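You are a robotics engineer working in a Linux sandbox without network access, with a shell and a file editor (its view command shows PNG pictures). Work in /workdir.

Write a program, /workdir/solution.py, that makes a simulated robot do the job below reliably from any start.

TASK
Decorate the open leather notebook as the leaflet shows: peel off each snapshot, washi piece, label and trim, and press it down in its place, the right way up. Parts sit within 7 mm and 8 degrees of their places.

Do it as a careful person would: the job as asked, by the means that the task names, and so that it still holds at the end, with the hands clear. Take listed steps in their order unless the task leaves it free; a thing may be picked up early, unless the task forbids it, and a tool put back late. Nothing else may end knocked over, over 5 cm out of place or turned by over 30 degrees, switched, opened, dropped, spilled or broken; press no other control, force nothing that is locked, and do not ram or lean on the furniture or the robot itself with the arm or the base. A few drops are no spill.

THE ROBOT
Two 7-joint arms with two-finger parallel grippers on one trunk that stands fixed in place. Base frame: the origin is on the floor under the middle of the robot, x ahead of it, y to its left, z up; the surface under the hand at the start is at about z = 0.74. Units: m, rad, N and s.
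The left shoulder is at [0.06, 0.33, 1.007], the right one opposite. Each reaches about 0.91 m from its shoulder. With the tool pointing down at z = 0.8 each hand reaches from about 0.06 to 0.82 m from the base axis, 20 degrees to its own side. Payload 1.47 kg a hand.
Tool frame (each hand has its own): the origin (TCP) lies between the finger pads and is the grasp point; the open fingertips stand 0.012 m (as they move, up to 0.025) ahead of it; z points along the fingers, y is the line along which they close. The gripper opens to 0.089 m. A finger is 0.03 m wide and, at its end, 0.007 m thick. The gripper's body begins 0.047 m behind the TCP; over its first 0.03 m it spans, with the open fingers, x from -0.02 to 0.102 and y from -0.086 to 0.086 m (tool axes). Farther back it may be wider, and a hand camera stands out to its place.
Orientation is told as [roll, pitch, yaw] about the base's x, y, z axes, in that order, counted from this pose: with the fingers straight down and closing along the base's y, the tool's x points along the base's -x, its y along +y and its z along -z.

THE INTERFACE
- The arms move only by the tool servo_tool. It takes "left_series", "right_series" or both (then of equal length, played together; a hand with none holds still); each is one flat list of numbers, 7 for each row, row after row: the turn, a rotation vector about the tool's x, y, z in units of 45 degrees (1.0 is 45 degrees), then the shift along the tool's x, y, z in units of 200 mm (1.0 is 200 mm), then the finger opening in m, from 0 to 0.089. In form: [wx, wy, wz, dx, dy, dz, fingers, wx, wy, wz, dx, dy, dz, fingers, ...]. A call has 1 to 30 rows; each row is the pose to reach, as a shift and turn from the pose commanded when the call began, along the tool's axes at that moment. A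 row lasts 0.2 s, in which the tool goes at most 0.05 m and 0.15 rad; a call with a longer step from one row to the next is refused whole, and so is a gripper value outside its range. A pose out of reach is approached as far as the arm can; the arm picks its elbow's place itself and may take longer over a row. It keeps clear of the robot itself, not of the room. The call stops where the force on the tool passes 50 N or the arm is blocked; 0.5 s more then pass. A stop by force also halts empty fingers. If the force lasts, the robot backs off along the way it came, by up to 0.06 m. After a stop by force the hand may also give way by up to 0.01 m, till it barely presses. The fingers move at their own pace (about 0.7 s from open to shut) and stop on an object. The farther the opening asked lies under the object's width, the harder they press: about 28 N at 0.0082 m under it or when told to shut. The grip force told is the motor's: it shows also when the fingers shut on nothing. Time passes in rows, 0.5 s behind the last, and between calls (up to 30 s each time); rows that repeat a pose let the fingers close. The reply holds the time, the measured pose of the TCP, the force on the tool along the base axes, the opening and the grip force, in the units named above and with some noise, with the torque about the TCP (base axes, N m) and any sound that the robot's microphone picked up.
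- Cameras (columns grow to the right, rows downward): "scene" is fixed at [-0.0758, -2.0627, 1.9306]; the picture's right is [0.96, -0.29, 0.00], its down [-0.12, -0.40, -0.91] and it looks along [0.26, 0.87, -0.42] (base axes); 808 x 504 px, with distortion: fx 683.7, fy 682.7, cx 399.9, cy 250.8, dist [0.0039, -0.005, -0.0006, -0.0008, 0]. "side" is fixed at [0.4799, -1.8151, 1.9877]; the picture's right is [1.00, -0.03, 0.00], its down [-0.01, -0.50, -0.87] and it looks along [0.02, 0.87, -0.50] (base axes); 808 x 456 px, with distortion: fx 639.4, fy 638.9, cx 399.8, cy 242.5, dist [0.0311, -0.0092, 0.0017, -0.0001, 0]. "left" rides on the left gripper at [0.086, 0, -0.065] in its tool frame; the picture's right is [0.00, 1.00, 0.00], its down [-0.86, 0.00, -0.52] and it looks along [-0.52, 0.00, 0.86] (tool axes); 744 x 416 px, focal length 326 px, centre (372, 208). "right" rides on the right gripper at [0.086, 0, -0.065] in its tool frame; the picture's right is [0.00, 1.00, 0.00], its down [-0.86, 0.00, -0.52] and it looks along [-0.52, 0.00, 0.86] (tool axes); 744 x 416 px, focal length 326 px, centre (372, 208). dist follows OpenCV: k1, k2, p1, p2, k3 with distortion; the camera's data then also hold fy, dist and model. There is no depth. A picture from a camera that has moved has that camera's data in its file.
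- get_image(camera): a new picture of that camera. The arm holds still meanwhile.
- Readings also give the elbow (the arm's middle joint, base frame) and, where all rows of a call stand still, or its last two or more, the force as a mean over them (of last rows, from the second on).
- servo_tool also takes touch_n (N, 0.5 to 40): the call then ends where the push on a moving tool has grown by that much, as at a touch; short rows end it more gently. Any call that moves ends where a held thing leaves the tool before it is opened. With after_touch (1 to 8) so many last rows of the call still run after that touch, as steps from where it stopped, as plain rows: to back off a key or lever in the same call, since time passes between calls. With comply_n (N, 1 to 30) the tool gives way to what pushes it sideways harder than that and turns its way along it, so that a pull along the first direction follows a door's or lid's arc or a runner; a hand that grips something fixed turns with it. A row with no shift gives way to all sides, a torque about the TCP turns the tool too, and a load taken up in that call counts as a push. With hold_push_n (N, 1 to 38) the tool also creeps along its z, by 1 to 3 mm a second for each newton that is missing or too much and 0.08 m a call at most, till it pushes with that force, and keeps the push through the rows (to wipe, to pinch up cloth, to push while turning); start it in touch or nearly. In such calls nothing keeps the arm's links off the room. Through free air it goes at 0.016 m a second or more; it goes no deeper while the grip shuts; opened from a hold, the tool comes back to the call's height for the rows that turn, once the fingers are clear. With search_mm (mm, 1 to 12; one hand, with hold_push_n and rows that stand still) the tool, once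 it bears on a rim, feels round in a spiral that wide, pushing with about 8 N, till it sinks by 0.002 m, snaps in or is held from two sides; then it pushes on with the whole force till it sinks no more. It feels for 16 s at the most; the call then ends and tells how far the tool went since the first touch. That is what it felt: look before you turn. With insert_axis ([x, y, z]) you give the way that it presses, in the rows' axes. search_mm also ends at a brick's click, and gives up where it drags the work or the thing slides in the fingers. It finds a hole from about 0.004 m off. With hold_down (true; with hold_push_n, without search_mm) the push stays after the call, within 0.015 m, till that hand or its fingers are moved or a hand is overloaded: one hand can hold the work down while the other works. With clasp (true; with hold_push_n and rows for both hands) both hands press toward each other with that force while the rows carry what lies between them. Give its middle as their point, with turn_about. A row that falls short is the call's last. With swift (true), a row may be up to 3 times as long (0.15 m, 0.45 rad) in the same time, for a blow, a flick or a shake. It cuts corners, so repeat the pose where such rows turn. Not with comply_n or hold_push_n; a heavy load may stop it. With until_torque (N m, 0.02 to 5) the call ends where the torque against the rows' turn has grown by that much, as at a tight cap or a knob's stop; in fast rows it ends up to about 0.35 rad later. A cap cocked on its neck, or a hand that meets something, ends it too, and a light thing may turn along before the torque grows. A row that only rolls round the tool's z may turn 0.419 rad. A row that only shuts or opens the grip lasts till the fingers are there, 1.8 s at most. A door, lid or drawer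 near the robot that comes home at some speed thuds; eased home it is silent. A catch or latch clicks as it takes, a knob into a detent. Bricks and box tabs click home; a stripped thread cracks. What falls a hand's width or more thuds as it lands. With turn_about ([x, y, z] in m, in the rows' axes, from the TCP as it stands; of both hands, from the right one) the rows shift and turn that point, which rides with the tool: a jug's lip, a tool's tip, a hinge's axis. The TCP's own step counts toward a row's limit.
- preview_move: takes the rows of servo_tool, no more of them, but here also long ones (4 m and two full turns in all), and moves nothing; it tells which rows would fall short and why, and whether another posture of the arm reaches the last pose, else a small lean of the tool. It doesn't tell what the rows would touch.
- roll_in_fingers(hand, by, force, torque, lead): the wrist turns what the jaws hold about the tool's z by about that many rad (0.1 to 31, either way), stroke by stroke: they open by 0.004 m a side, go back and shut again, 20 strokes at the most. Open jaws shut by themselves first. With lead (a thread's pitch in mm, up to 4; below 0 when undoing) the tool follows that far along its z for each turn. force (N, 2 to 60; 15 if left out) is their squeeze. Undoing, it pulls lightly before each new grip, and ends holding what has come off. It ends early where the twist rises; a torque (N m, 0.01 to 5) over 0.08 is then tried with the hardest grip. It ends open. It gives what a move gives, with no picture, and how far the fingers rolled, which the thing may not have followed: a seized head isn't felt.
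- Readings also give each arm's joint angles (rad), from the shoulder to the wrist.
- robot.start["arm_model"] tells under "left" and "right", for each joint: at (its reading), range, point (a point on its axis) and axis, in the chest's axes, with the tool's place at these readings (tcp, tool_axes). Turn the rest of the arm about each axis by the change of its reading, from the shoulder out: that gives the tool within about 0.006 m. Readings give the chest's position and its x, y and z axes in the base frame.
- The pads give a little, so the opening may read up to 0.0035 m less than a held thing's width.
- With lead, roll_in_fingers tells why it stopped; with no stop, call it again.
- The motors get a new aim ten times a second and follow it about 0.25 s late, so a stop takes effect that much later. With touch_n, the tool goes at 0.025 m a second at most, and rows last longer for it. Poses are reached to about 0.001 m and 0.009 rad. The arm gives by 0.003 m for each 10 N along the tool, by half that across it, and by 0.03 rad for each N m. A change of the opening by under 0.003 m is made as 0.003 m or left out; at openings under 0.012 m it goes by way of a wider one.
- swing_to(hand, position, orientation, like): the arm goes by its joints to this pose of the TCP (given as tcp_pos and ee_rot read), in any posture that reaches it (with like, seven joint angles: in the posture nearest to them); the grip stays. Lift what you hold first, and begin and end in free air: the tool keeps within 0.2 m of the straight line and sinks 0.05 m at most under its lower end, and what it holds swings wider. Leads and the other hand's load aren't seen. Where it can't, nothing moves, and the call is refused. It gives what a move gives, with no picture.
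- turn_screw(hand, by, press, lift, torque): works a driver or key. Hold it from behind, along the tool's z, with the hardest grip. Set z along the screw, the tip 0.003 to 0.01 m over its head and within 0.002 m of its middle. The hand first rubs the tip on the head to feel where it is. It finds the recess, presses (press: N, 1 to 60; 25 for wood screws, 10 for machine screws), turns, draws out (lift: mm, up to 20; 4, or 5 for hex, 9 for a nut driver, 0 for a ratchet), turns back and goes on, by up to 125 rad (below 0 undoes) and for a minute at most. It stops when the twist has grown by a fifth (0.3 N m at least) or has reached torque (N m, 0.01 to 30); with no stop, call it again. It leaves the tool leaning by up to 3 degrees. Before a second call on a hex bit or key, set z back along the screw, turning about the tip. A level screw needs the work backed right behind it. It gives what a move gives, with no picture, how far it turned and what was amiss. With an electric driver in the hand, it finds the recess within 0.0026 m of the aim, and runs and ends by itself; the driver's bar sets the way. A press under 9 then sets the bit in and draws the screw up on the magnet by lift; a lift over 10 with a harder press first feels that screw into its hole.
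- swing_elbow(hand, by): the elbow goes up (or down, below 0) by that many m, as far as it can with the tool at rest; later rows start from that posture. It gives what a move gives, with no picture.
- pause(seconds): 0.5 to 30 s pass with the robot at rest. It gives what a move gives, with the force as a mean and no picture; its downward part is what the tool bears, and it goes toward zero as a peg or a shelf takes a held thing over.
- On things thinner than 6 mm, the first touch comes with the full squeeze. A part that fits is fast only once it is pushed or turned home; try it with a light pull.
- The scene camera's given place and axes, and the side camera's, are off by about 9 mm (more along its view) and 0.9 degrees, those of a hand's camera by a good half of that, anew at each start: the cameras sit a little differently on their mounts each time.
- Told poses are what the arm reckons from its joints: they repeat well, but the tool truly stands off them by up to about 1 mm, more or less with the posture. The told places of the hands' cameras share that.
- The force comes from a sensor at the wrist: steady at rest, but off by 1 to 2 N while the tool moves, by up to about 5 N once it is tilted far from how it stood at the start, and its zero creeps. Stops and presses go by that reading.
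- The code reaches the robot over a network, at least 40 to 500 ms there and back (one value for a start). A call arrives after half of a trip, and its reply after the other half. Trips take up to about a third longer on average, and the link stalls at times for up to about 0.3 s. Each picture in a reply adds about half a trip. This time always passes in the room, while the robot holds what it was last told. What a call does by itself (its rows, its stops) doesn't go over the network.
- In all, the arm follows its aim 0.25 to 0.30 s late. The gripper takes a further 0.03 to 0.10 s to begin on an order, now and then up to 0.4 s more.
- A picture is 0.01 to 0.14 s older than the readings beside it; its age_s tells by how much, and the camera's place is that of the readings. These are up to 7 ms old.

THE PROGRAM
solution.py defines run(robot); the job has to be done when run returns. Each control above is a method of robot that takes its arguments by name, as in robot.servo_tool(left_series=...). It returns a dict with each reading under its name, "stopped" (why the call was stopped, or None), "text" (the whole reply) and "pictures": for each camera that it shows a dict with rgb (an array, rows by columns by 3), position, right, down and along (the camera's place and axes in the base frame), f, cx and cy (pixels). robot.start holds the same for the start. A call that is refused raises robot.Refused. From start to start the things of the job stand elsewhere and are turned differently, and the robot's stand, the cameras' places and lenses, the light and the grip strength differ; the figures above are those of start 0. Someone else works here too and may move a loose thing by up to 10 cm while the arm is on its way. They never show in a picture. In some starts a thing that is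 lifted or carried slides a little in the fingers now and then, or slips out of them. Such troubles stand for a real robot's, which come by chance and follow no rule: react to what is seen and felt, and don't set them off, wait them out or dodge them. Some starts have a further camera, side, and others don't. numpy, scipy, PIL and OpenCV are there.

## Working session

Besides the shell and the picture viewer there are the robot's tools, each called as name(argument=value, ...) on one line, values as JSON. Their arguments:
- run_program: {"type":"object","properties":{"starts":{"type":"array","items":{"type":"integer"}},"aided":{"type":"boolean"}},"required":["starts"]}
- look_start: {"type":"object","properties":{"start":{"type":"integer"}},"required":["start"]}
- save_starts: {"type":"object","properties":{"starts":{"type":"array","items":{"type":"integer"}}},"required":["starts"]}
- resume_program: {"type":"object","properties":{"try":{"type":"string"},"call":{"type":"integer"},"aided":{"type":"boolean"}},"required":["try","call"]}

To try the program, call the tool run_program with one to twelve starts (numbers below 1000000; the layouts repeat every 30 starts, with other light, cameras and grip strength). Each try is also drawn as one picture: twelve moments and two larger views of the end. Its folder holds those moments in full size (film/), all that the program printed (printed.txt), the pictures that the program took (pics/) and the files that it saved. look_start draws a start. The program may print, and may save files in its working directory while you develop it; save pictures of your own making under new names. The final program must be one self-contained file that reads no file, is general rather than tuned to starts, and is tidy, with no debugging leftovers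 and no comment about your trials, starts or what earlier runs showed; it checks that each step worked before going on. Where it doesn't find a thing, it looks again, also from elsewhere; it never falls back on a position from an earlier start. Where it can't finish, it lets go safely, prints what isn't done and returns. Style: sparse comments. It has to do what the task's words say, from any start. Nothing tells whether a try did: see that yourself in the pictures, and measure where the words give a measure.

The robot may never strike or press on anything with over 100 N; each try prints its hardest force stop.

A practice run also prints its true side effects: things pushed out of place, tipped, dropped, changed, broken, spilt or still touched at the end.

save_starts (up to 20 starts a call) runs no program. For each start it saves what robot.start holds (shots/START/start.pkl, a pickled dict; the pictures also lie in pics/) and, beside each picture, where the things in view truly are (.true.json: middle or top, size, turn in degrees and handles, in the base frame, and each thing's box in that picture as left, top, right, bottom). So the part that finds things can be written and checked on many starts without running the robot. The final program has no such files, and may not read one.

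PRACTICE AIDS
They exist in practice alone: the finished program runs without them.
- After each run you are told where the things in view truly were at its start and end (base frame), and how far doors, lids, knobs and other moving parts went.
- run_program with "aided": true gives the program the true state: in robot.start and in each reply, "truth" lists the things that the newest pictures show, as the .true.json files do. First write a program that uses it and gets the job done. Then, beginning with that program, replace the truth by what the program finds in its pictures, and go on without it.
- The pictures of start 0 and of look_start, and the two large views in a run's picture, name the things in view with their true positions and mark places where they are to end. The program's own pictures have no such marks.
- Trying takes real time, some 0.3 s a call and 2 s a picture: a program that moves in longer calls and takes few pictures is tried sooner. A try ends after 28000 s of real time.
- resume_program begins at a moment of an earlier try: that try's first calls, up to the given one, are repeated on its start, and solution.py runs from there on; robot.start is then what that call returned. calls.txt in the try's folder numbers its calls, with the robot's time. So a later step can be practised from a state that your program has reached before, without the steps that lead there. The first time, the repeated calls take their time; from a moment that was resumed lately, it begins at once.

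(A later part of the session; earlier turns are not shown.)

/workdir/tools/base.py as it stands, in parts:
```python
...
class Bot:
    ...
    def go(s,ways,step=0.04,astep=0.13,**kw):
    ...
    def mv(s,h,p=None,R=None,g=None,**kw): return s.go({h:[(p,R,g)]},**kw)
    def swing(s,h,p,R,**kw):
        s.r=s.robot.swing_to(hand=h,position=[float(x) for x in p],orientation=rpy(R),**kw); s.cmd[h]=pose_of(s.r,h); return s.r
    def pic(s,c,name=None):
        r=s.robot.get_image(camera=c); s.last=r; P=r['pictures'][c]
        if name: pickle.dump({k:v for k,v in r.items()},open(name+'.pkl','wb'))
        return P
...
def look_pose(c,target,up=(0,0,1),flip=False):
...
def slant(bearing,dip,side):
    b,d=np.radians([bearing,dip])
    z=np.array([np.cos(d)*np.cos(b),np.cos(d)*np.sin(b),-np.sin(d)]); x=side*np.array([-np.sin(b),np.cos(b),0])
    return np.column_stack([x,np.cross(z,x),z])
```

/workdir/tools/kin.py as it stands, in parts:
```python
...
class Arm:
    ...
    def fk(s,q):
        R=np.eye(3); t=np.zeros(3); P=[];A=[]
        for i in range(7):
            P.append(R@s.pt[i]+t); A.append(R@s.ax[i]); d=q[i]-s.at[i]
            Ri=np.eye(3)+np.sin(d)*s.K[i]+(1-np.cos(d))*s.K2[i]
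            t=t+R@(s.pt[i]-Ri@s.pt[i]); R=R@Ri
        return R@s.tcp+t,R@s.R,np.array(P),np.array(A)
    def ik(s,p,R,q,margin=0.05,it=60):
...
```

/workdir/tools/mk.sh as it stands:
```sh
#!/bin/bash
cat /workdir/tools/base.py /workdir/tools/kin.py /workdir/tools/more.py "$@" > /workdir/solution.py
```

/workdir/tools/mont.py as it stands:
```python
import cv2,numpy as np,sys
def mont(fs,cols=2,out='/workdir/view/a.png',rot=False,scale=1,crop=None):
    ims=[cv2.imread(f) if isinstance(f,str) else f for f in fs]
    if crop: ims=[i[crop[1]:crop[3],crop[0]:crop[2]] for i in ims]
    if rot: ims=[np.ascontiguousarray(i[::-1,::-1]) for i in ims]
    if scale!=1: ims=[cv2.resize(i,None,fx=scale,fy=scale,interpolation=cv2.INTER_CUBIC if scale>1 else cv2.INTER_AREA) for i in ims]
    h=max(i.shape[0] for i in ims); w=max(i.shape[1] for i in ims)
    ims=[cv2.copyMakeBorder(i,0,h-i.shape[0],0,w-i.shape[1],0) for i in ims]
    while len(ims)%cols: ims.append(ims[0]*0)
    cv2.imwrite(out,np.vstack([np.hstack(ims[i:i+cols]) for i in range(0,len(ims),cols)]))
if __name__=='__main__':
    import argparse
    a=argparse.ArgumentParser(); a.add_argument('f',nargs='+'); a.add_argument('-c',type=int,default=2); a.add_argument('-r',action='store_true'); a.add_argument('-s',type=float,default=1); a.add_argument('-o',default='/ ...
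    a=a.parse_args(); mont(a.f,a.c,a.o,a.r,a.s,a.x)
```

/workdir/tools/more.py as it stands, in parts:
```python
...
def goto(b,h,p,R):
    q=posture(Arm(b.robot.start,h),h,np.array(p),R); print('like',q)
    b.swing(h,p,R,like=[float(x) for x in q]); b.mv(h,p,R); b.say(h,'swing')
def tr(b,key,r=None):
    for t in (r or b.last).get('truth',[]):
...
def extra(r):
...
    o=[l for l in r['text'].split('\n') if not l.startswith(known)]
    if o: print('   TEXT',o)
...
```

```bash
cd /workdir; cat >> tools/more.py <<'E'
def tipz(w): return -0.030+np.sqrt(0.055**2-(w/2-0.009)**2)
def from_near(A,bearing,dip,side,w):
    R=slant(bearing,dip,side); bb,d=np.radians([bearing,dip])
    n=np.array([np.sin(d)*np.cos(bb),np.sin(d)*np.sin(bb),np.cos(d)])
    return np.array(A)-tipz(w)*R[:,2]+w/2*n,R,w
def nvec(bearing,dip):
    bb,d=np.radians([bearing,dip]); return np.array([np.sin(d)*np.cos(bb),np.sin(d)*np.sin(bb),np.cos(d)])
E
cat > exp/e14.py <<'E'
def run(robot):
    b=Bot(robot); b.g['left']=0.0
    def snap(tag):
        print(tag,b.r['left_tcp_pos'],b.r['left_force'],b.r['left_grip_width'],end=''); b.pic('right'); tr(b,'meadow'); extra(b.r)
    b.mv('right',b.cmd['right'][0]+[0,-0.02,0])
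    p,R=b.cmd['left']; A=p+tipz(0)*R[:,2]; A[2]=0.760; print(A)
    w=0.02
    b.go({'left':[from_near(A,0,45,1,x) for x in (0.012,0.016,w,w)]}); snap('open')
    for d0,d1 in ((45,65),(65,85),(85,100)):
        b.go({'left':[from_near(A,0,d,1,w) for d in np.linspace(d0,d1,5)[1:]]}); snap('dip%d'%d1)
    b.pic('left')
    for h in (0.758,0.756,0.7545):
        A[2]=h; b.go({'left':[from_near(A,0,100,1,w)]*2}); snap('h%.4f'%h)
    B=A+w*nvec(0,100)
    for x0,x1 in ((0.02,0.03),(0.03,0.045),(0.045,0.06)):
        b.go({'left':[from_near(B-x*nvec(0,100),0,100,1,x) for x in np.linspace(x0,x1,4)[1:]]}); snap('w%.3f'%x1)
    b.mv('left',b.cmd['left'][0]+[0,0,0.03]); snap('up'); b.pic('left')
E
tools/mk.sh exp/e14.py
```

```text
(no output)
```

resume_program(try="008_start8", call=43, aided=true)

```text
start 8: the program ran to its end; ended at 67 s after 25 calls; force stops 0; side effects: spread meadow is still touched; picture: runs/020_start8/film.png
truly, at the start (base frame, m): small lake snapshot middle [0.548, 0.297, 0.819], turned -90.0 degrees; small meadow snapshot middle [0.536, 0.192, 0.819], turned -90.0 degrees; small sunset snapshot middle [0.536, -0.192, 0.819], turned -90.0 degrees; small snow snapshot middle [0.546, -0.297, 0.819], turned -90.0 degrees; long beige washi piece middle [0.398, 0.215, 0.787], turned 0.0 degrees; long teal washi piece middle [0.398, 0.165, 0.787], turned 0.0 degrees; long red washi piece middle [0.398, -0.165, 0.787], turned 0.0 degrees; long blue washi piece middle [0.398, -0.215, 0.787], turned 0.0 degrees; yellow caption label middle [0.535, 0.382, 0.819], turned 0.0 degrees; pink caption label middle [0.535, -0.382, 0.819], turned 0.0 degrees; stick-on wax seal middle [0.387, 0.29, 0.79], turned -90.0 degrees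; stick-on gold star middle [0.388, 0.36, 0.79], turned -90.0 degrees; stick-on purple heart middle [0.387, -0.29, 0.79], turned -90.0 degrees; stick-on mint button middle [0.387, -0.36, 0.79], turned -90.0 degrees; sticker project board middle [0.455, 0.0, 0.779], turned -90.0 degrees; open leather notebook middle [0.49, 0.0, 0.75], turned -90.0 degrees
truly, at the end (base frame, m): small lake snapshot middle [0.551, 0.297, 0.819], turned -90.0 degrees; small meadow snapshot middle [0.443, 0.054, 0.765], turned -91.0 degrees; small sunset snapshot middle [0.537, -0.192, 0.819], turned -90.0 degrees; small snow snapshot middle [0.547, -0.297, 0.819], turned -90.0 degrees; long beige washi piece middle [0.4, 0.215, 0.787], turned 0.0 degrees; long teal washi piece middle [0.4, 0.165, 0.787], turned 0.0 degrees; long red washi piece middle [0.399, -0.165, 0.787], turned 0.0 degrees; long blue washi piece middle [0.399, -0.215, 0.787], turned 0.0 degrees; yellow caption label middle [0.538, 0.382, 0.819], turned 0.0 degrees; pink caption label middle [0.535, -0.382, 0.819], turned 0.0 degrees; stick-on wax seal middle [0.39, 0.29, 0.79], turned -90.0 degrees; stick-on gold star middle [0.391, 0.36, 0.79], turned -90.0 degrees; stick-on purple heart middle [0.388, -0.29, 0.79], turned -90.0 degrees; stick-on mint button middle [0.387, -0.36, 0.79], turned -90.0 degrees; sticker project board middle [0.457, 0.0, 0.779], turned -90.0 degrees; open leather notebook middle [0.492, 0.0, 0.75], turned -90.0 degrees
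 0.764] -90.0 22 [0.753, 0.774]
dip85 [0.4463, 0.0552, 0.7876] [0.5, -0.1, -0.1] 0.0199   TRUE meadow [0.464, 0.055, 0.764] -91.0 23 [0.753, 0.776]
   TEXT ['left hand out of reach, approached as far as the arm can: row 3 (row 3: joint 7 at its end (1 is at the shoulder); short by 0.002 m and 0.105 rad)']
dip100 [0.4451, 0.0553, 0.7875] [0.0, 0.1, -0.2] 0.0199   TRUE meadow [0.464, 0.055, 0.764] -91.0 23 [0.753, 0.776]
   TEXT ['left hand out of reach, approached as far as the arm can: row 1 (row 1: joint 7 at its end (1 is at the shoulder); short by 0.002 m and 0.07 rad)']
h0.7580 [0.4451, 0.0553, 0.7875] [0.1, 0.2, -0.2] 0.0199   TRUE meadow [0.464, 0.055, 0.764] -91.0 23 [0.753, 0.776]
   TEXT ['left hand out of reach, approached as far as the arm can: row 1 (row 1: joint 7 at its end (1 is at the shoulder); short by 0.003 m and 0.105 rad)']
h0.7560 [0.4451, 0.0553, 0.7875] [0.1, 0.2, -0.2] 0.0199   TRUE meadow [0.464, 0.055, 0.764] -91.0 23 [0.753, 0.776]
   TEXT ['left hand out of reach, approached as far as the arm can: row 1 (row 1: joint 7 at its end (1 is at the shoulder); short by 0.004 m and 0.105 rad)']
h0.7545 [0.4451, 0.0553, 0.7875] [0.0, 0.2, -0.2] 0.0199   TRUE meadow [0.464, 0.055, 0.764] -91.0 23 [0.753, 0.776]
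   TEXT ['left hand out of reach, approached as far as the arm can: row 1 (row 1: joint 7 at its end (1 is at the shoulder); short by 0.004 m and 0.105 rad)']
w0.030 [0.4451, 0.0553, 0.7875] [0.0, 0.2, -0.1] 0.0233   TRUE meadow [0.463, 0.055, 0.764] -91.0 23 [0.753, 0.775]
   TEXT ['left hand out of reach, approached as far as the arm can: row 1 (row 1: joint 7 at its end (1 is at the shoulder); short by 0.003 m and 0.105 rad)']
w0.045 [0.4451, 0.0553, 0.7875] [0.1, 0.2, -0.2] 0.0353   TRUE meadow [0.457, 0.055, 0.764] -91.0 22 [0.753, 0.774]
   TEXT ['left hand out of reach, approached as far as the arm can: row 1 (row 1: joint 7 at its end (1 is at the shoulder); short by 0.003 m and 0.105 rad)']
w0.060 [0.4451, 0.0553, 0.7875] [0.2, 0.3, -0.1] 0.0499   TRUE meadow [0.449, 0.055, 0.764] -91.0 22 [0.753, 0.774]
   TEXT ['left hand out of reach, approached as far as the arm can: row 1 (row 1: joint 7 at its end (1 is at the shoulder); short by 0.003 m and 0.105 rad)']
up [0.445, 0.0551, 0.7909] [0.2, 0.2, -0.2] 0.06   TRUE meadow [0.443, 0.054, 0.765] -91.0 25 [0.753, 0.777]
   TEXT ['left hand out of reach, approached as far as the arm can: row 1 (row 1: joint 7 at its end (1 is at the shoulder); short by 0.026 m and 0.0 rad)']
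```

```bash
cd /workdir; D=$(ls -d runs/* | tail -1); python3 tools/mont.py -r -c 3 -s 2 -x 250 130 500 280 $(ls $D/pics/*right.png) $(ls $D/pics/*left.png | sed -n 2p)
```

```text
(no output)
```

View /workdir/view/a.png

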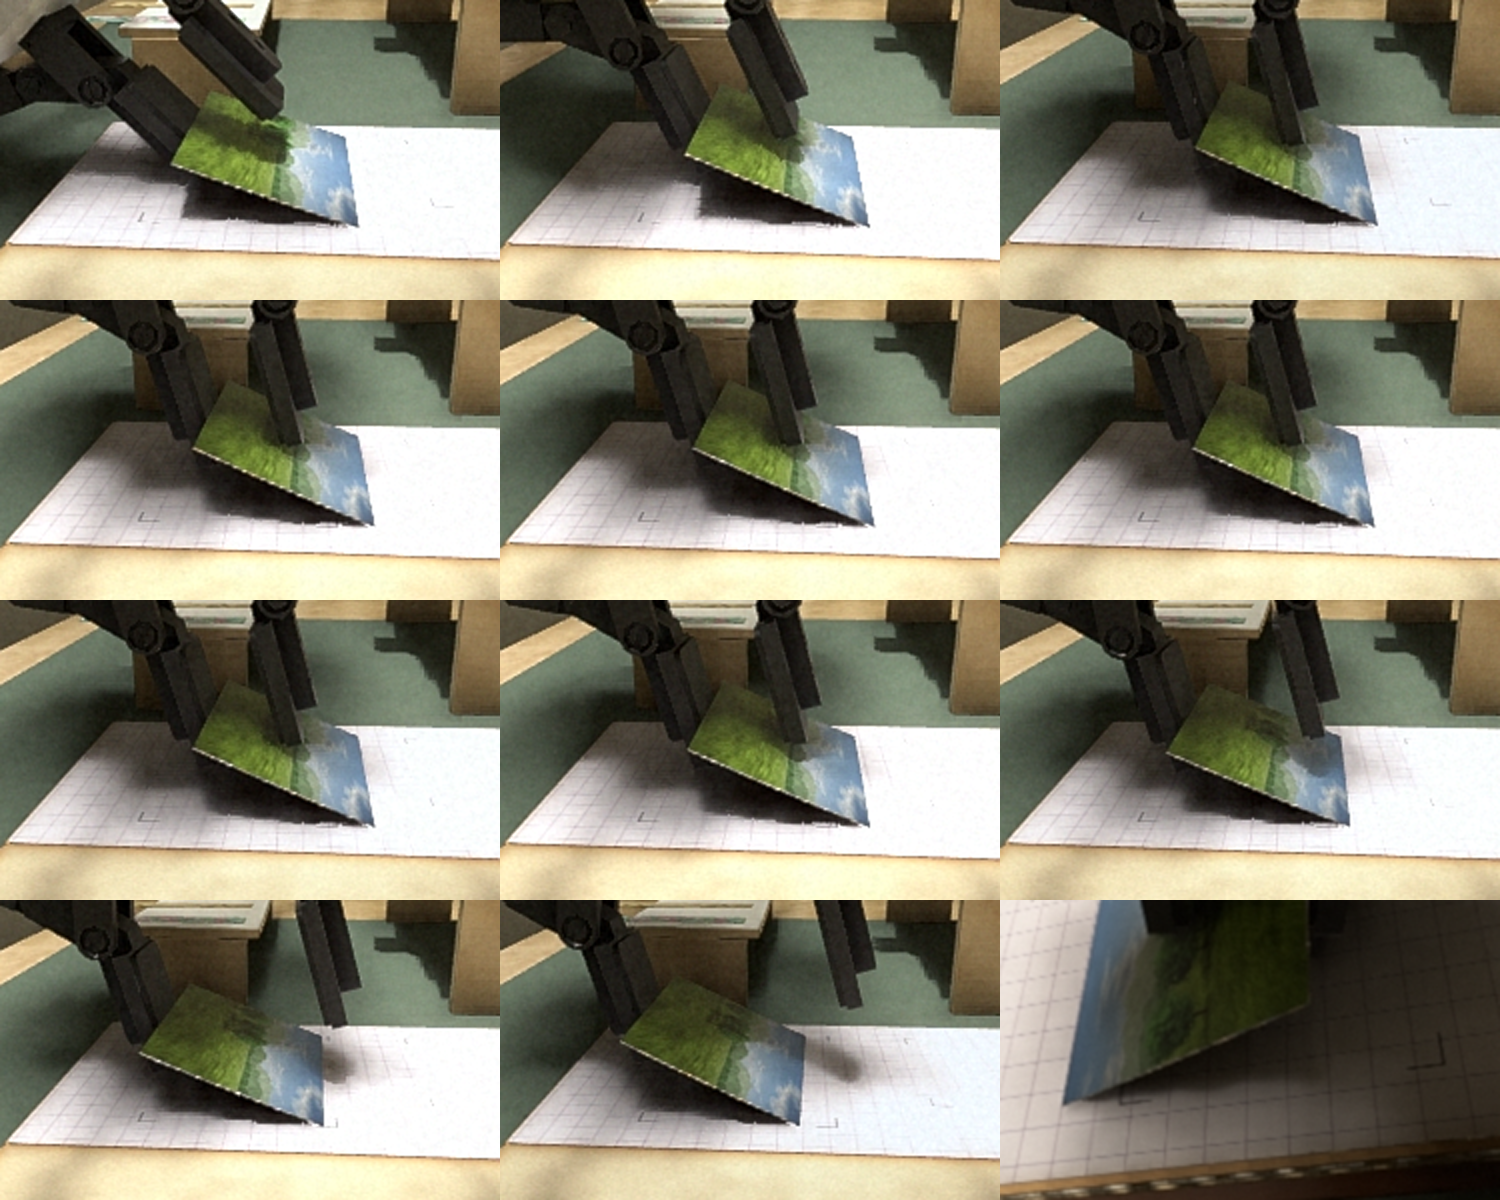

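```bash
cd /workdir; cat >> tools/more.py <<'E'
def follow(a,q,poses):
    qs=[]; p0,Ra=a.fk(q)[:2]
    for p,R in poses:
        rv=Rot.from_matrix(Ra.T@R).as_rotvec(); n=int(max(1,np.ceil(np.linalg.norm(p-p0)/0.06),np.ceil(np.linalg.norm(rv)/0.25)))
        for k in range(1,n+1):
            q,e=a.ik(p0+(p-p0)*k/n,Ra@Rot.from_rotvec(rv*k/n).as_matrix(),q,margin=0.1,it=15)
            if e>0: return None
            qs.append(q)
        p0,Ra=p,R
    return np.array(qs)
def plan(a,poses,n=10,seed=0):
    rng=np.random.default_rng(seed); best=(1e9,None,None)
    for k in range(n):
        q=np.array([0.4,0.3,0,1.8,0,0,0])+rng.normal(size=7)*[.5,.3,.3,.3,1,.7,0]; q[6]=rng.uniform(-3,3)
        q,e=a.ik(*poses[0],q,margin=0.1,it=40)
        if e>0: continue
        qs=follow(a,q,poses)
        if qs is None: continue
        m=np.minimum(qs-a.lo,a.hi-qs).min(0); el=min(a.fk(x)[2][3][2] for x in qs)
        c=-3*el+np.sum(np.maximum(0,0.8-m)**2)+0.03*np.abs(np.diff(qs,axis=0)).sum()
        if c<best[0]: best=(c,q,qs)
    return best
E
cat > exp/e15.py <<'E'
def run(robot):
    b=Bot(robot); N=np.array([0.49,0,0]); key='teal'; L=0.08
    def snap(tag,pic=True):
        print(tag,b.r['left_tcp_pos'],b.r['left_force'],b.r['left_grip_width'],b.r['left_joint angles'],end='\n')
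        if pic: b.pic('right'); tr(b,key)
        extra(b.r)
    end=N+[-0.132,0.165,0.787]; dip=40; depth=0.009
    tgt=N+[0.0268,-0.0547+0.04,0.753]; e2=np.array([0,-1.,0]); up=np.array([0,0,1.])
    a=Arm(robot.start,'left'); best=None
    T=end+[depth,0,0.001]
    for side in (1,-1):
        P=lambda A,bb,d,w=0: from_near(A,bb,d,side,w)[:2]
        poses=[P(T+[-0.02,0,0.1],0,dip),P(T+[-0.02,0,0],0,dip),P(T,0,dip),P(T+[0.03,0,0.1],0,dip),P(tgt+0.13*up,-90,60),P(tgt+0.01*up,-90,60),P(tgt+0.005*up,-90,96,0.06)]
        c,q,qs=plan(a,poses); print(side,c,q,None if q is None else qs[-1])
        if best is None or c<best[0]: best=(c,q,side,poses)
    c,q,side,poses=best
    b.swing('left',*poses[0],like=[float(x) for x in q])
    pr,Rr=look_pose(np.array((0.40,-0.03,0.85)),(0.39,0.165,0.79))
    goto(b,'right',pr+[0,0,0.05],Rr); b.mv('right',pr,Rr)
    R=slant(0,dip,side); p=T-tipz(0)*R[:,2]
    b.go({'left':[(p+[-0.02,0,0.1],R,0.024),(p+[-0.025,0,0.005],R)]}); b.pic('left')
    b.mv('left',p,R,step=0.01); snap('in')
    b.mv('left',g=0.0); snap('shut'); tr(b,'board')
    for s in (0.004,0.007,0.01,0.013,0.016,0.02,0.025,0.03,0.04,0.05,0.06,0.08):
        b.mv('left',p+s*np.array([0.5,0,0.866]),R,step=0.003); snap('peel %.3f'%s,s in(0.01,0.02,0.03,0.05,0.08))
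    tr(b,'board')
E
tools/mk.sh exp/e15.py
```

```text
(no output)
```

run_program(starts=[8], aided=true)

```text
start 8: the program crashed; ended at 0 s after 0 calls; force stops 0; side effects: none; picture: runs/021_start8/film.png
truly, at the start (base frame, m): small lake snapshot middle [0.548, 0.297, 0.819], turned -90.0 degrees; small meadow snapshot middle [0.536, 0.192, 0.819], turned -90.0 degrees; small sunset snapshot middle [0.536, -0.192, 0.819], turned -90.0 degrees; small snow snapshot middle [0.546, -0.297, 0.819], turned -90.0 degrees; long beige washi piece middle [0.398, 0.215, 0.787], turned 0.0 degrees; long teal washi piece middle [0.398, 0.165, 0.787], turned 0.0 degrees; long red washi piece middle [0.398, -0.165, 0.787], turned 0.0 degrees; long blue washi piece middle [0.398, -0.215, 0.787], turned 0.0 degrees; yellow caption label middle [0.535, 0.382, 0.819], turned 0.0 degrees; pink caption label middle [0.535, -0.382, 0.819], turned 0.0 degrees; stick-on wax seal middle [0.387, 0.29, 0.79], turned -90.0 degrees; stick-on gold star middle [0.388, 0.36, 0.79], turned -90.0 degrees; stick-on purple heart middle [0.387, -0.29, 0.79], turned -90.0 degrees; stick-on mint button middle [0.387, -0.36, 0.79], turned -90.0 degrees; sticker project board middle [0.455, 0.0, 0.779], turned -90.0 degrees; open leather notebook middle [0.49, 0.0, 0.75], turned -90.0 degrees
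truly, at the end (base frame, m): small lake snapshot middle [0.548, 0.297, 0.819], turned -90.0 degrees; small meadow snapshot middle [0.536, 0.192, 0.819], turned -90.0 degrees; small sunset snapshot middle [0.536, -0.192, 0.819], turned -90.0 degrees; small snow snapshot middle [0.546, -0.297, 0.819], turned -90.0 degrees; long beige washi piece middle [0.398, 0.215, 0.787], turned 0.0 degrees; long teal washi piece middle [0.398, 0.165, 0.787], turned 0.0 degrees; long red washi piece middle [0.398, -0.165, 0.787], turned 0.0 degrees; long blue washi piece middle [0.398, -0.215, 0.787], turned 0.0 degrees; yellow caption label middle [0.535, 0.382, 0.819], turned 0.0 degrees; pink caption label middle [0.535, -0.382, 0.819], turned 0.0 degrees; stick-on wax seal middle [0.387, 0.29, 0.79], turned -90.0 degrees; stick-on gold star middle [0.388, 0.36, 0.79], turned -90.0 degrees; stick-on purple heart middle [0.387, -0.29, 0.79], turned -90.0 degrees; stick-on mint button middle [0.387, -0.36, 0.79], turned -90.0 degrees; sticker project board middle [0.455, 0.0, 0.779], turned -90.0 degrees; open leather notebook middle [0.49, 0.0, 0.75], turned -90.0 degrees
1 1000000000.0 None None
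-1 1000000000.0 None None
Traceback (most recent call last):
  File "solution.py", line 164, in run
    b.swing('left',*poses[0],like=[float(x) for x in q])
                                                     ^
TypeError: 'NoneType' object is not iterable
```

```bash
cd /workdir; D=$(ls -d runs/* | tail -1); head -8 $D/printed.txt; tail -1 $D/calls.txt; python3 tools/mont.py -r -c 3 -s 2 -x 230 100 480 270 $(ls $D/pics/*right.png | tail -7) $(ls $D/pics/*left.png | sed -n 2p)
```

```text
1 1000000000.0 None None
-1 1000000000.0 None None
Traceback (most recent call last):
  File "solution.py", line 164, in runtail: cannot open 'runs/021_start8/calls.txt' for reading: No such file or directory
```

View /workdir/view/a.png

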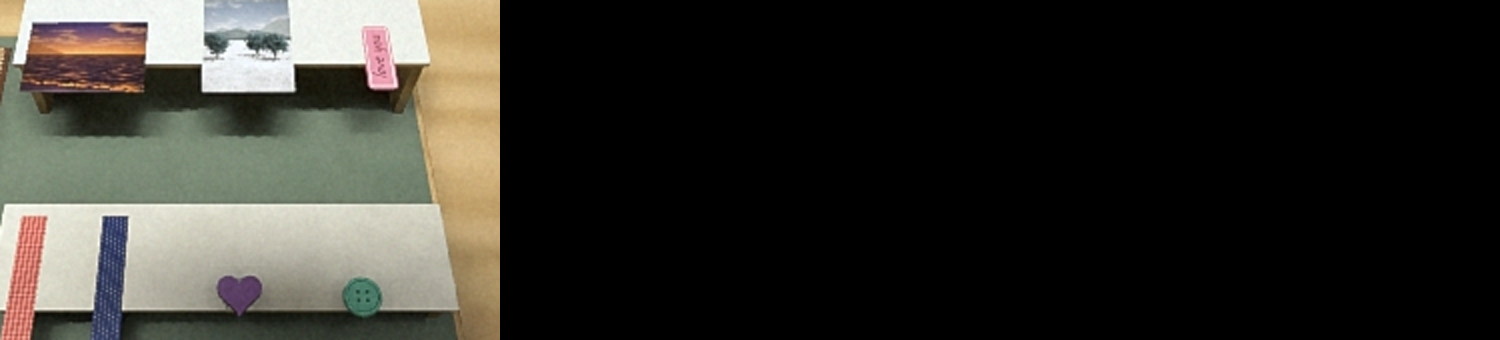

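```bash
cd /workdir; ls; ls tools exp runs; cat tools/base.py tools/kin.py tools/more.py
```

```text
exp
pics
runs
shots
solution.py
start0
tools
view
exp:
e1.py
e10.py
e11.py
e12.py
e13.py
e14.py
e15.py
e2.py
e3.py
e4.py
e5.py
e6.py
e7.py
e8.py
e9.py
feas.py

runs:
002_start1
004_start0
005_start0
006_start0
007_start8
008_start8
009_start8
010_start8
011_start8
012_start8
013_start8
014_start8
015_start8
016_start8
017_start8
018_start8
019_start8
020_start8
021_start8

tools:
base.py
geo.py
kin.py
mk.sh
mont.py
more.py
truth.py
import numpy as np, cv2, pickle
from scipy.spatial.transform import Rotation as Rot
R0=np.diag([-1.,1.,-1.])
def rot(axis,deg): return Rot.from_euler(axis,deg,degrees=True).as_matrix()
def pose_of(r,h): return np.array(r[h+'_tcp_pos'],float), Rot.from_euler('xyz',r[h+'_ee_rot']).as_matrix()@R0
def rpy(R): return Rot.from_matrix(R@R0.T).as_euler('xyz').tolist()
class Bot:
    def __init__(s,robot):
        s.robot=robot; s.r=robot.start; s.cmd={h:pose_of(s.r,h) for h in('left','right')}
        s.g={h:(min(0.089,s.r[h+"_grip_width"]) if s.r[h+"_gripper_force"]<5 else 0.0) for h in s.cmd}; s.n=0
    def rows(s,h,way,step=0.04,astep=0.13):
        p,R=s.cmd[h]; g=s.g[h]; out=[]
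        for w in way:
            p1=p if w[0] is None else np.array(w[0],float); R1=R if w[1] is None else w[1]
            g1=g if len(w)<3 or w[2] is None else w[2]
            rv=Rot.from_matrix(R.T@R1).as_rotvec()
            n=int(max(1,np.ceil(np.linalg.norm(p1-p)/step),np.ceil(np.linalg.norm(rv)/astep)))
            for k in range(1,n+1): out.append((p+(p1-p)*k/n,R@Rot.from_rotvec(rv*k/n).as_matrix(),g1))
            p,R,g=p1,R1,g1
        return out
    def series(s,h,rows):
        p0,Rr=s.cmd[h]; o=[]
        for p,R,g in rows: o+=list(Rot.from_matrix(Rr.T@R).as_rotvec()/(np.pi/4))+list(Rr.T@(p-p0)/0.2)+[g]
        return [float(x) for x in o]
    def go(s,ways,step=0.04,astep=0.13,**kw):
        rows={h:s.rows(h,w,step,astep) for h,w in ways.items()}
        n=max(map(len,rows.values()))
        for h in rows: rows[h]+=[rows[h][-1]]*(n-len(rows[h]))
        for i in range(0,n,30):
            s.r=s.robot.servo_tool(**{h+'_series':s.series(h,rows[h][i:i+30]) for h in rows},**kw)
            for h in rows:
                p,R,g=rows[h][i:i+30][-1]; s.cmd[h]=(p,R); s.g[h]=g
                pm,Rm=pose_of(s.r,h)
                if s.r['stopped'] or 'hold_push_n' in kw or np.linalg.norm(pm-p)>0.006: s.cmd[h]=(pm,Rm)
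            if s.r['stopped']: break
        return s.r
    def mv(s,h,p=None,R=None,g=None,**kw): return s.go({h:[(p,R,g)]},**kw)
    def swing(s,h,p,R,**kw):
        s.r=s.robot.swing_to(hand=h,position=[float(x) for x in p],orientation=rpy(R),**kw); s.cmd[h]=pose_of(s.r,h); return s.r
    def pic(s,c,name=None):
        r=s.robot.get_image(camera=c); s.last=r; P=r['pictures'][c]
        if name: pickle.dump({k:v for k,v in r.items()},open(name+'.pkl','wb'))
        return P
    def say(s,h,tag=''):
        r=s.r; p,R=pose_of(r,h); pc,Rc=s.cmd[h]
        print(tag,h,'t',r['time_s'],'p',p.round(4),'err',((p-pc)*1e3).round(1),np.degrees(Rot.from_matrix(R@Rc.T).as_rotvec()).round(2),'F',r[h+'_force'],'g',r[h+'_grip_width'],r[h+'_gripper_force'],'q',r[h+'_joint angles'],'el',r[h+'_elbow'],'stop',r['stopped'])
CAMP=np.array([0.086,0,-0.065])
def look_pose(c,target,up=(0,0,1),flip=False):
    a=np.array(target,float)-c; a/=np.linalg.norm(a)
    d=np.array(up,float)-a*np.dot(up,a); d/=np.linalg.norm(d)
    if flip: d=-d
    r=np.cross(d,a)
    C=np.array([[0,-0.8563,-0.5166],[1,0,0],[0,-0.5166,0.8563]])
    R=np.column_stack([r,d,a])@C.T
    R=Rot.from_matrix(R).as_matrix()
    return np.array(c)-R@CAMP,R
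def slant(bearing,dip,side):
    b,d=np.radians([bearing,dip])
    z=np.array([np.cos(d)*np.cos(b),np.cos(d)*np.sin(b),-np.sin(d)]); x=side*np.array([-np.sin(b),np.cos(b),0])
    return np.column_stack([x,np.cross(z,x),z])
import numpy as np,pickle
def skew(a): return np.array([[0,-a[2],a[1]],[a[2],0,-a[0]],[-a[1],a[0],0]])
from scipy.spatial.transform import Rotation as Rot
class Arm:
    def __init__(s,start,h):
        m=start['arm_model'][h]; s.at=np.array(m['at']); s.lo,s.hi=np.array(m['range']).T
        s.pt=np.array(m['point'])+start['chest position']; s.ax=np.array(m['axis']); s.ax/=np.linalg.norm(s.ax,axis=1)[:,None]
        s.tcp=np.array(m['tcp'])+start['chest position']; s.R=np.array(m['tool_axes']).T
        s.K=[skew(a) for a in s.ax]; s.K2=[k@k for k in s.K]
    def fk(s,q):
        R=np.eye(3); t=np.zeros(3); P=[];A=[]
        for i in range(7):
            P.append(R@s.pt[i]+t); A.append(R@s.ax[i]); d=q[i]-s.at[i]
            Ri=np.eye(3)+np.sin(d)*s.K[i]+(1-np.cos(d))*s.K2[i]
            t=t+R@(s.pt[i]-Ri@s.pt[i]); R=R@Ri
        return R@s.tcp+t,R@s.R,np.array(P),np.array(A)
    def ik(s,p,R,q,margin=0.05,it=60):
        q=np.array(q,float)
        for k in range(it):
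            pc,Rc,P,A=s.fk(q)
            e=np.r_[p-pc,0.3*Rot.from_matrix(R@Rc.T).as_rotvec()]
            if np.linalg.norm(e)<2e-4: return q,0.
            J=np.vstack([np.cross(A,pc-P).T,0.3*A.T])
            free=np.ones(7,bool)
            for _ in range(3):
                Jf=J*free
                dq=Jf.T@np.linalg.solve(Jf@Jf.T+1e-4*np.eye(6),e)
                bad=((q<=s.lo+margin+1e-6)&(dq<0))|((q>=s.hi-margin-1e-6)&(dq>0))
                if not bad.any(): break
                free&=~bad
            dq*=min(1,0.4/np.abs(dq).max())
            q=np.clip(q+dq,s.lo+margin,s.hi-margin)
        return q,np.linalg.norm(e)
np.set_printoptions(precision=4,suppress=True,linewidth=200)
def posture(a,h,p,R,n=12,seed=0):
    rng=np.random.default_rng(seed); best=(1e9,None)
    for k in range(n):
        q=np.array([0.4,0.3,-0.2,1.6,0,1.1,0])+rng.normal(size=7)*[.5,.3,.4,.3,1,.4,0]; q[6]=rng.uniform(-3,3)
        q,e=a.ik(p,R,q,margin=0.1,it=40)
        if e==0:
            P=a.fk(q)[2]; m=np.minimum(q-a.lo,a.hi-q)
            c=-5*P[3][2]+np.sum(np.maximum(0,0.8-m)**2)+0.05*q[4]**2+0.05*q[2]**2+(q[5]<0)*1
            if c<best[0]: best=(c,q)
    return best[1]
def goto(b,h,p,R):
    q=posture(Arm(b.robot.start,h),h,np.array(p),R); print('like',q)
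    b.swing(h,p,R,like=[float(x) for x in q]); b.mv(h,p,R); b.say(h,'swing')
def tr(b,key,r=None):
    for t in (r or b.last).get('truth',[]):
        if key in t['name']: print('   TRUE',key,t['centre'],t['yaw'],t['tilt'],t['foot_top_z']); return t
def extra(r):
    known=('head pan','time_s','left_','right_','chest','left joints','right joints')
    o=[l for l in r['text'].split('\n') if not l.startswith(known)]
    if o: print('   TEXT',o)
def settle(b,h,p,R):
    for k in range(4):
        b.cmd[h]=pose_of(b.r,h); b.mv(h,p,R)
        if np.linalg.norm(pose_of(b.r,h)[0]-p)<0.0012: break
def tipz(w): return -0.030+np.sqrt(0.055**2-(w/2-0.009)**2)
def from_near(A,bearing,dip,side,w):
    R=slant(bearing,dip,side); bb,d=np.radians([bearing,dip])
    n=np.array([np.sin(d)*np.cos(bb),np.sin(d)*np.sin(bb),np.cos(d)])
    return np.array(A)-tipz(w)*R[:,2]+w/2*n,R,w
def nvec(bearing,dip):
    bb,d=np.radians([bearing,dip]); return np.array([np.sin(d)*np.cos(bb),np.sin(d)*np.sin(bb),np.cos(d)])
def follow(a,q,poses):
    qs=[]; p0,Ra=a.fk(q)[:2]
    for p,R in poses:
        rv=Rot.from_matrix(Ra.T@R).as_rotvec(); n=int(max(1,np.ceil(np.linalg.norm(p-p0)/0.06),np.ceil(np.linalg.norm(rv)/0.25)))
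        for k in range(1,n+1):
            q,e=a.ik(p0+(p-p0)*k/n,Ra@Rot.from_rotvec(rv*k/n).as_matrix(),q,margin=0.1,it=15)
            if e>0: return None
            qs.append(q)
        p0,Ra=p,R
    return np.array(qs)
def plan(a,poses,n=10,seed=0):
    rng=np.random.default_rng(seed); best=(1e9,None,None)
    for k in range(n):
        q=np.array([0.4,0.3,0,1.8,0,0,0])+rng.normal(size=7)*[.5,.3,.3,.3,1,.7,0]; q[6]=rng.uniform(-3,3)
        q,e=a.ik(*poses[0],q,margin=0.1,it=40)
        if e>0: continue
        qs=follow(a,q,poses)
        if qs is None: continue
        m=np.minimum(qs-a.lo,a.hi-qs).min(0); el=min(a.fk(x)[2][3][2] for x in qs)
        c=-3*el+np.sum(np.maximum(0,0.8-m)**2)+0.03*np.abs(np.diff(qs,axis=0)).sum()
        if c<best[0]: best=(c,q,qs)
    return best
```

```bash
cd /workdir; cat exp/e15.py; cat exp/feas.py; cat tools/geo.py tools/truth.py tools/mont.py tools/mk.sh
```

```text
def run(robot):
    b=Bot(robot); N=np.array([0.49,0,0]); key='teal'; L=0.08
    def snap(tag,pic=True):
        print(tag,b.r['left_tcp_pos'],b.r['left_force'],b.r['left_grip_width'],b.r['left_joint angles'],end='\n')
        if pic: b.pic('right'); tr(b,key)
        extra(b.r)
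    end=N+[-0.132,0.165,0.787]; dip=40; depth=0.009
    tgt=N+[0.0268,-0.0547+0.04,0.753]; e2=np.array([0,-1.,0]); up=np.array([0,0,1.])
    a=Arm(robot.start,'left'); best=None
    T=end+[depth,0,0.001]
    for side in (1,-1):
        P=lambda A,bb,d,w=0: from_near(A,bb,d,side,w)[:2]
        poses=[P(T+[-0.02,0,0.1],0,dip),P(T+[-0.02,0,0],0,dip),P(T,0,dip),P(T+[0.03,0,0.1],0,dip),P(tgt+0.13*up,-90,60),P(tgt+0.01*up,-90,60),P(tgt+0.005*up,-90,96,0.06)]
        c,q,qs=plan(a,poses); print(side,c,q,None if q is None else qs[-1])
        if best is None or c<best[0]: best=(c,q,side,poses)
    c,q,side,poses=best
    b.swing('left',*poses[0],like=[float(x) for x in q])
    pr,Rr=look_pose(np.array((0.40,-0.03,0.85)),(0.39,0.165,0.79))
    goto(b,'right',pr+[0,0,0.05],Rr); b.mv('right',pr,Rr)
    R=slant(0,dip,side); p=T-tipz(0)*R[:,2]
    b.go({'left':[(p+[-0.02,0,0.1],R,0.024),(p+[-0.025,0,0.005],R)]}); b.pic('left')
    b.mv('left',p,R,step=0.01); snap('in')
    b.mv('left',g=0.0); snap('shut'); tr(b,'board')
    for s in (0.004,0.007,0.01,0.013,0.016,0.02,0.025,0.03,0.04,0.05,0.06,0.08):
        b.mv('left',p+s*np.array([0.5,0,0.866]),R,step=0.003); snap('peel %.3f'%s,s in(0.01,0.02,0.03,0.05,0.08))
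    tr(b,'board')
import sys; sys.path.insert(0,'/workdir/tools')
from kin import *; from base import *
st=pickle.load(open('/workdir/shots/0/start.pkl','rb'))
arms={h:Arm(st,h) for h in('left','right')}
parts={'lake':((.018,.297,.819),(.0574-.04,.0624),0),'meadow':((.018,.192,.819),(-.0413-.028,.0554),0),'sunset':((.018,-.192,.819),(.067-.028,-.055),0),'snow':((.018,-.297,.819),(-.0237-.038,-.068),0),
'beige':((-.132,.215,.787),(.0024,.098),-90),'teal':((-.132,.165,.787),(.027,-.015),-90),'red':((-.132,-.165,.787),(-.0715,-.02),-90),'blue':((-.132,-.215,.787),(.018,.017),0),
'yellow':((.02,.382,.819),(-.086,.098),-90),'pink':((.02,-.382,.819),(-.093,-.048),-90)}
rng=np.random.default_rng(0)
def feas(h,p,R):
    a=arms[h]; best=None
    for k in range(8):
        q=a.at+rng.normal(size=7)*[.5,.3,.5,.3,1,.5,0]; q[6]=rng.uniform(-3,3)
        q,e=a.ik(p,R,q,margin=0.1,it=40)
        if e==0:
            P=a.fk(q)[2]
            if P[3][2]>0.92: return True
    return False
for N in [(.59,.15),(.59,0),(.54,-.05),(.44,-.05),(.44,.1),(.49,.15)]:
    print(N)
    for n,(g,t,b) in parts.items():
        o=''
        for h in arms:
            for s in (1,-1):
                R=slant(0,35,s); f1=feas(h,np.array([N[0]+g[0],N[1]+g[1],g[2]])-0.012*R[:,2],R)
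                R=slant(b,50,s); f2=feas(h,np.array([N[0]+t[0],N[1]+t[1],0.76])-0.012*R[:,2],R)
                o+=f' {h[0]}{s:+d}:{int(f1)}{int(f2)}'
        print('  %7s'%n,o)
import json,numpy as np,cv2
def load(f):
    P=json.load(open(f[:-4]+'.json')); P={k:(np.array(v) if isinstance(v,list) else v) for k,v in P.items()}
    P['rgb']=cv2.imread(f)[...,::-1].copy(); return P
def proj(P,X):
    d=np.asarray(X)-P['position']; z=d@P['along']
    return np.stack([P['cx']+P['f']*(d@P['right'])/z,P['cy']+P['f']*(d@P['down'])/z],-1)
def ray(P,u,v):
    d=P['along']+(u-P['cx'])/P['f']*P['right']+(v-P['cy'])/P['f']*P['down']; return d/np.linalg.norm(d)
def tri(obs):
    A=np.zeros((3,3));b=np.zeros(3)
    for P,u,v in obs:
        d=ray(P,u,v);M=np.eye(3)-np.outer(d,d);A+=M;b+=M@P['position']
    return np.linalg.solve(A,b)
def onz(P,u,v,z):
    d=ray(P,u,v); return P['position']+d*(z-P['position'][2])/d[2]
def ortho(P,z,x0,x1,y0,y1,s):
    xs=np.arange(x1,x0,-s); ys=np.arange(y1,y0,-s)
    X=np.stack(np.broadcast_arrays(xs[:,None],ys[None,:],z),-1)
    m=proj(P,X).astype(np.float32)
    return cv2.remap(P['rgb'][...,::-1],m[...,0],m[...,1],cv2.INTER_CUBIC)
import json,glob,sys
def truth(s):
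    d={}
    for f in glob.glob(f'/workdir/shots/{s}/pics/*.true.json'):
        for t in json.load(open(f))['things']: d[t['name']]=t
    return d
if __name__=='__main__':
    for s in map(int,sys.argv[1:]):
        d=truth(s); print('START',s)
        for n,t in sorted(d.items(),key=lambda a:(round(a[1]['centre'][2],2),a[1]['centre'][1])): print('  ',n,t['centre'],t['size'],t['yaw'],t['tilt'])
import cv2,numpy as np,sys
def mont(fs,cols=2,out='/workdir/view/a.png',rot=False,scale=1,crop=None):
    ims=[cv2.imread(f) if isinstance(f,str) else f for f in fs]
    if crop: ims=[i[crop[1]:crop[3],crop[0]:crop[2]] for i in ims]
    if rot: ims=[np.ascontiguousarray(i[::-1,::-1]) for i in ims]
    if scale!=1: ims=[cv2.resize(i,None,fx=scale,fy=scale,interpolation=cv2.INTER_CUBIC if scale>1 else cv2.INTER_AREA) for i in ims]
    h=max(i.shape[0] for i in ims); w=max(i.shape[1] for i in ims)
    ims=[cv2.copyMakeBorder(i,0,h-i.shape[0],0,w-i.shape[1],0) for i in ims]
    while len(ims)%cols: ims.append(ims[0]*0)
    cv2.imwrite(out,np.vstack([np.hstack(ims[i:i+cols]) for i in range(0,len(ims),cols)]))
if __name__=='__main__':
    import argparse
    a=argparse.ArgumentParser(); a.add_argument('f',nargs='+'); a.add_argument('-c',type=int,default=2); a.add_argument('-r',action='store_true'); a.add_argument('-s',type=float,default=1); a.add_argument('-o',default='/workdir/view/a.png'); a.add_argument('-x',type=int,nargs=4)
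    a=a.parse_args(); mont(a.f,a.c,a.o,a.r,a.s,a.x)
#!/bin/bash
cat /workdir/tools/base.py /workdir/tools/kin.py /workdir/tools/more.py "$@" > /workdir/solution.py
```

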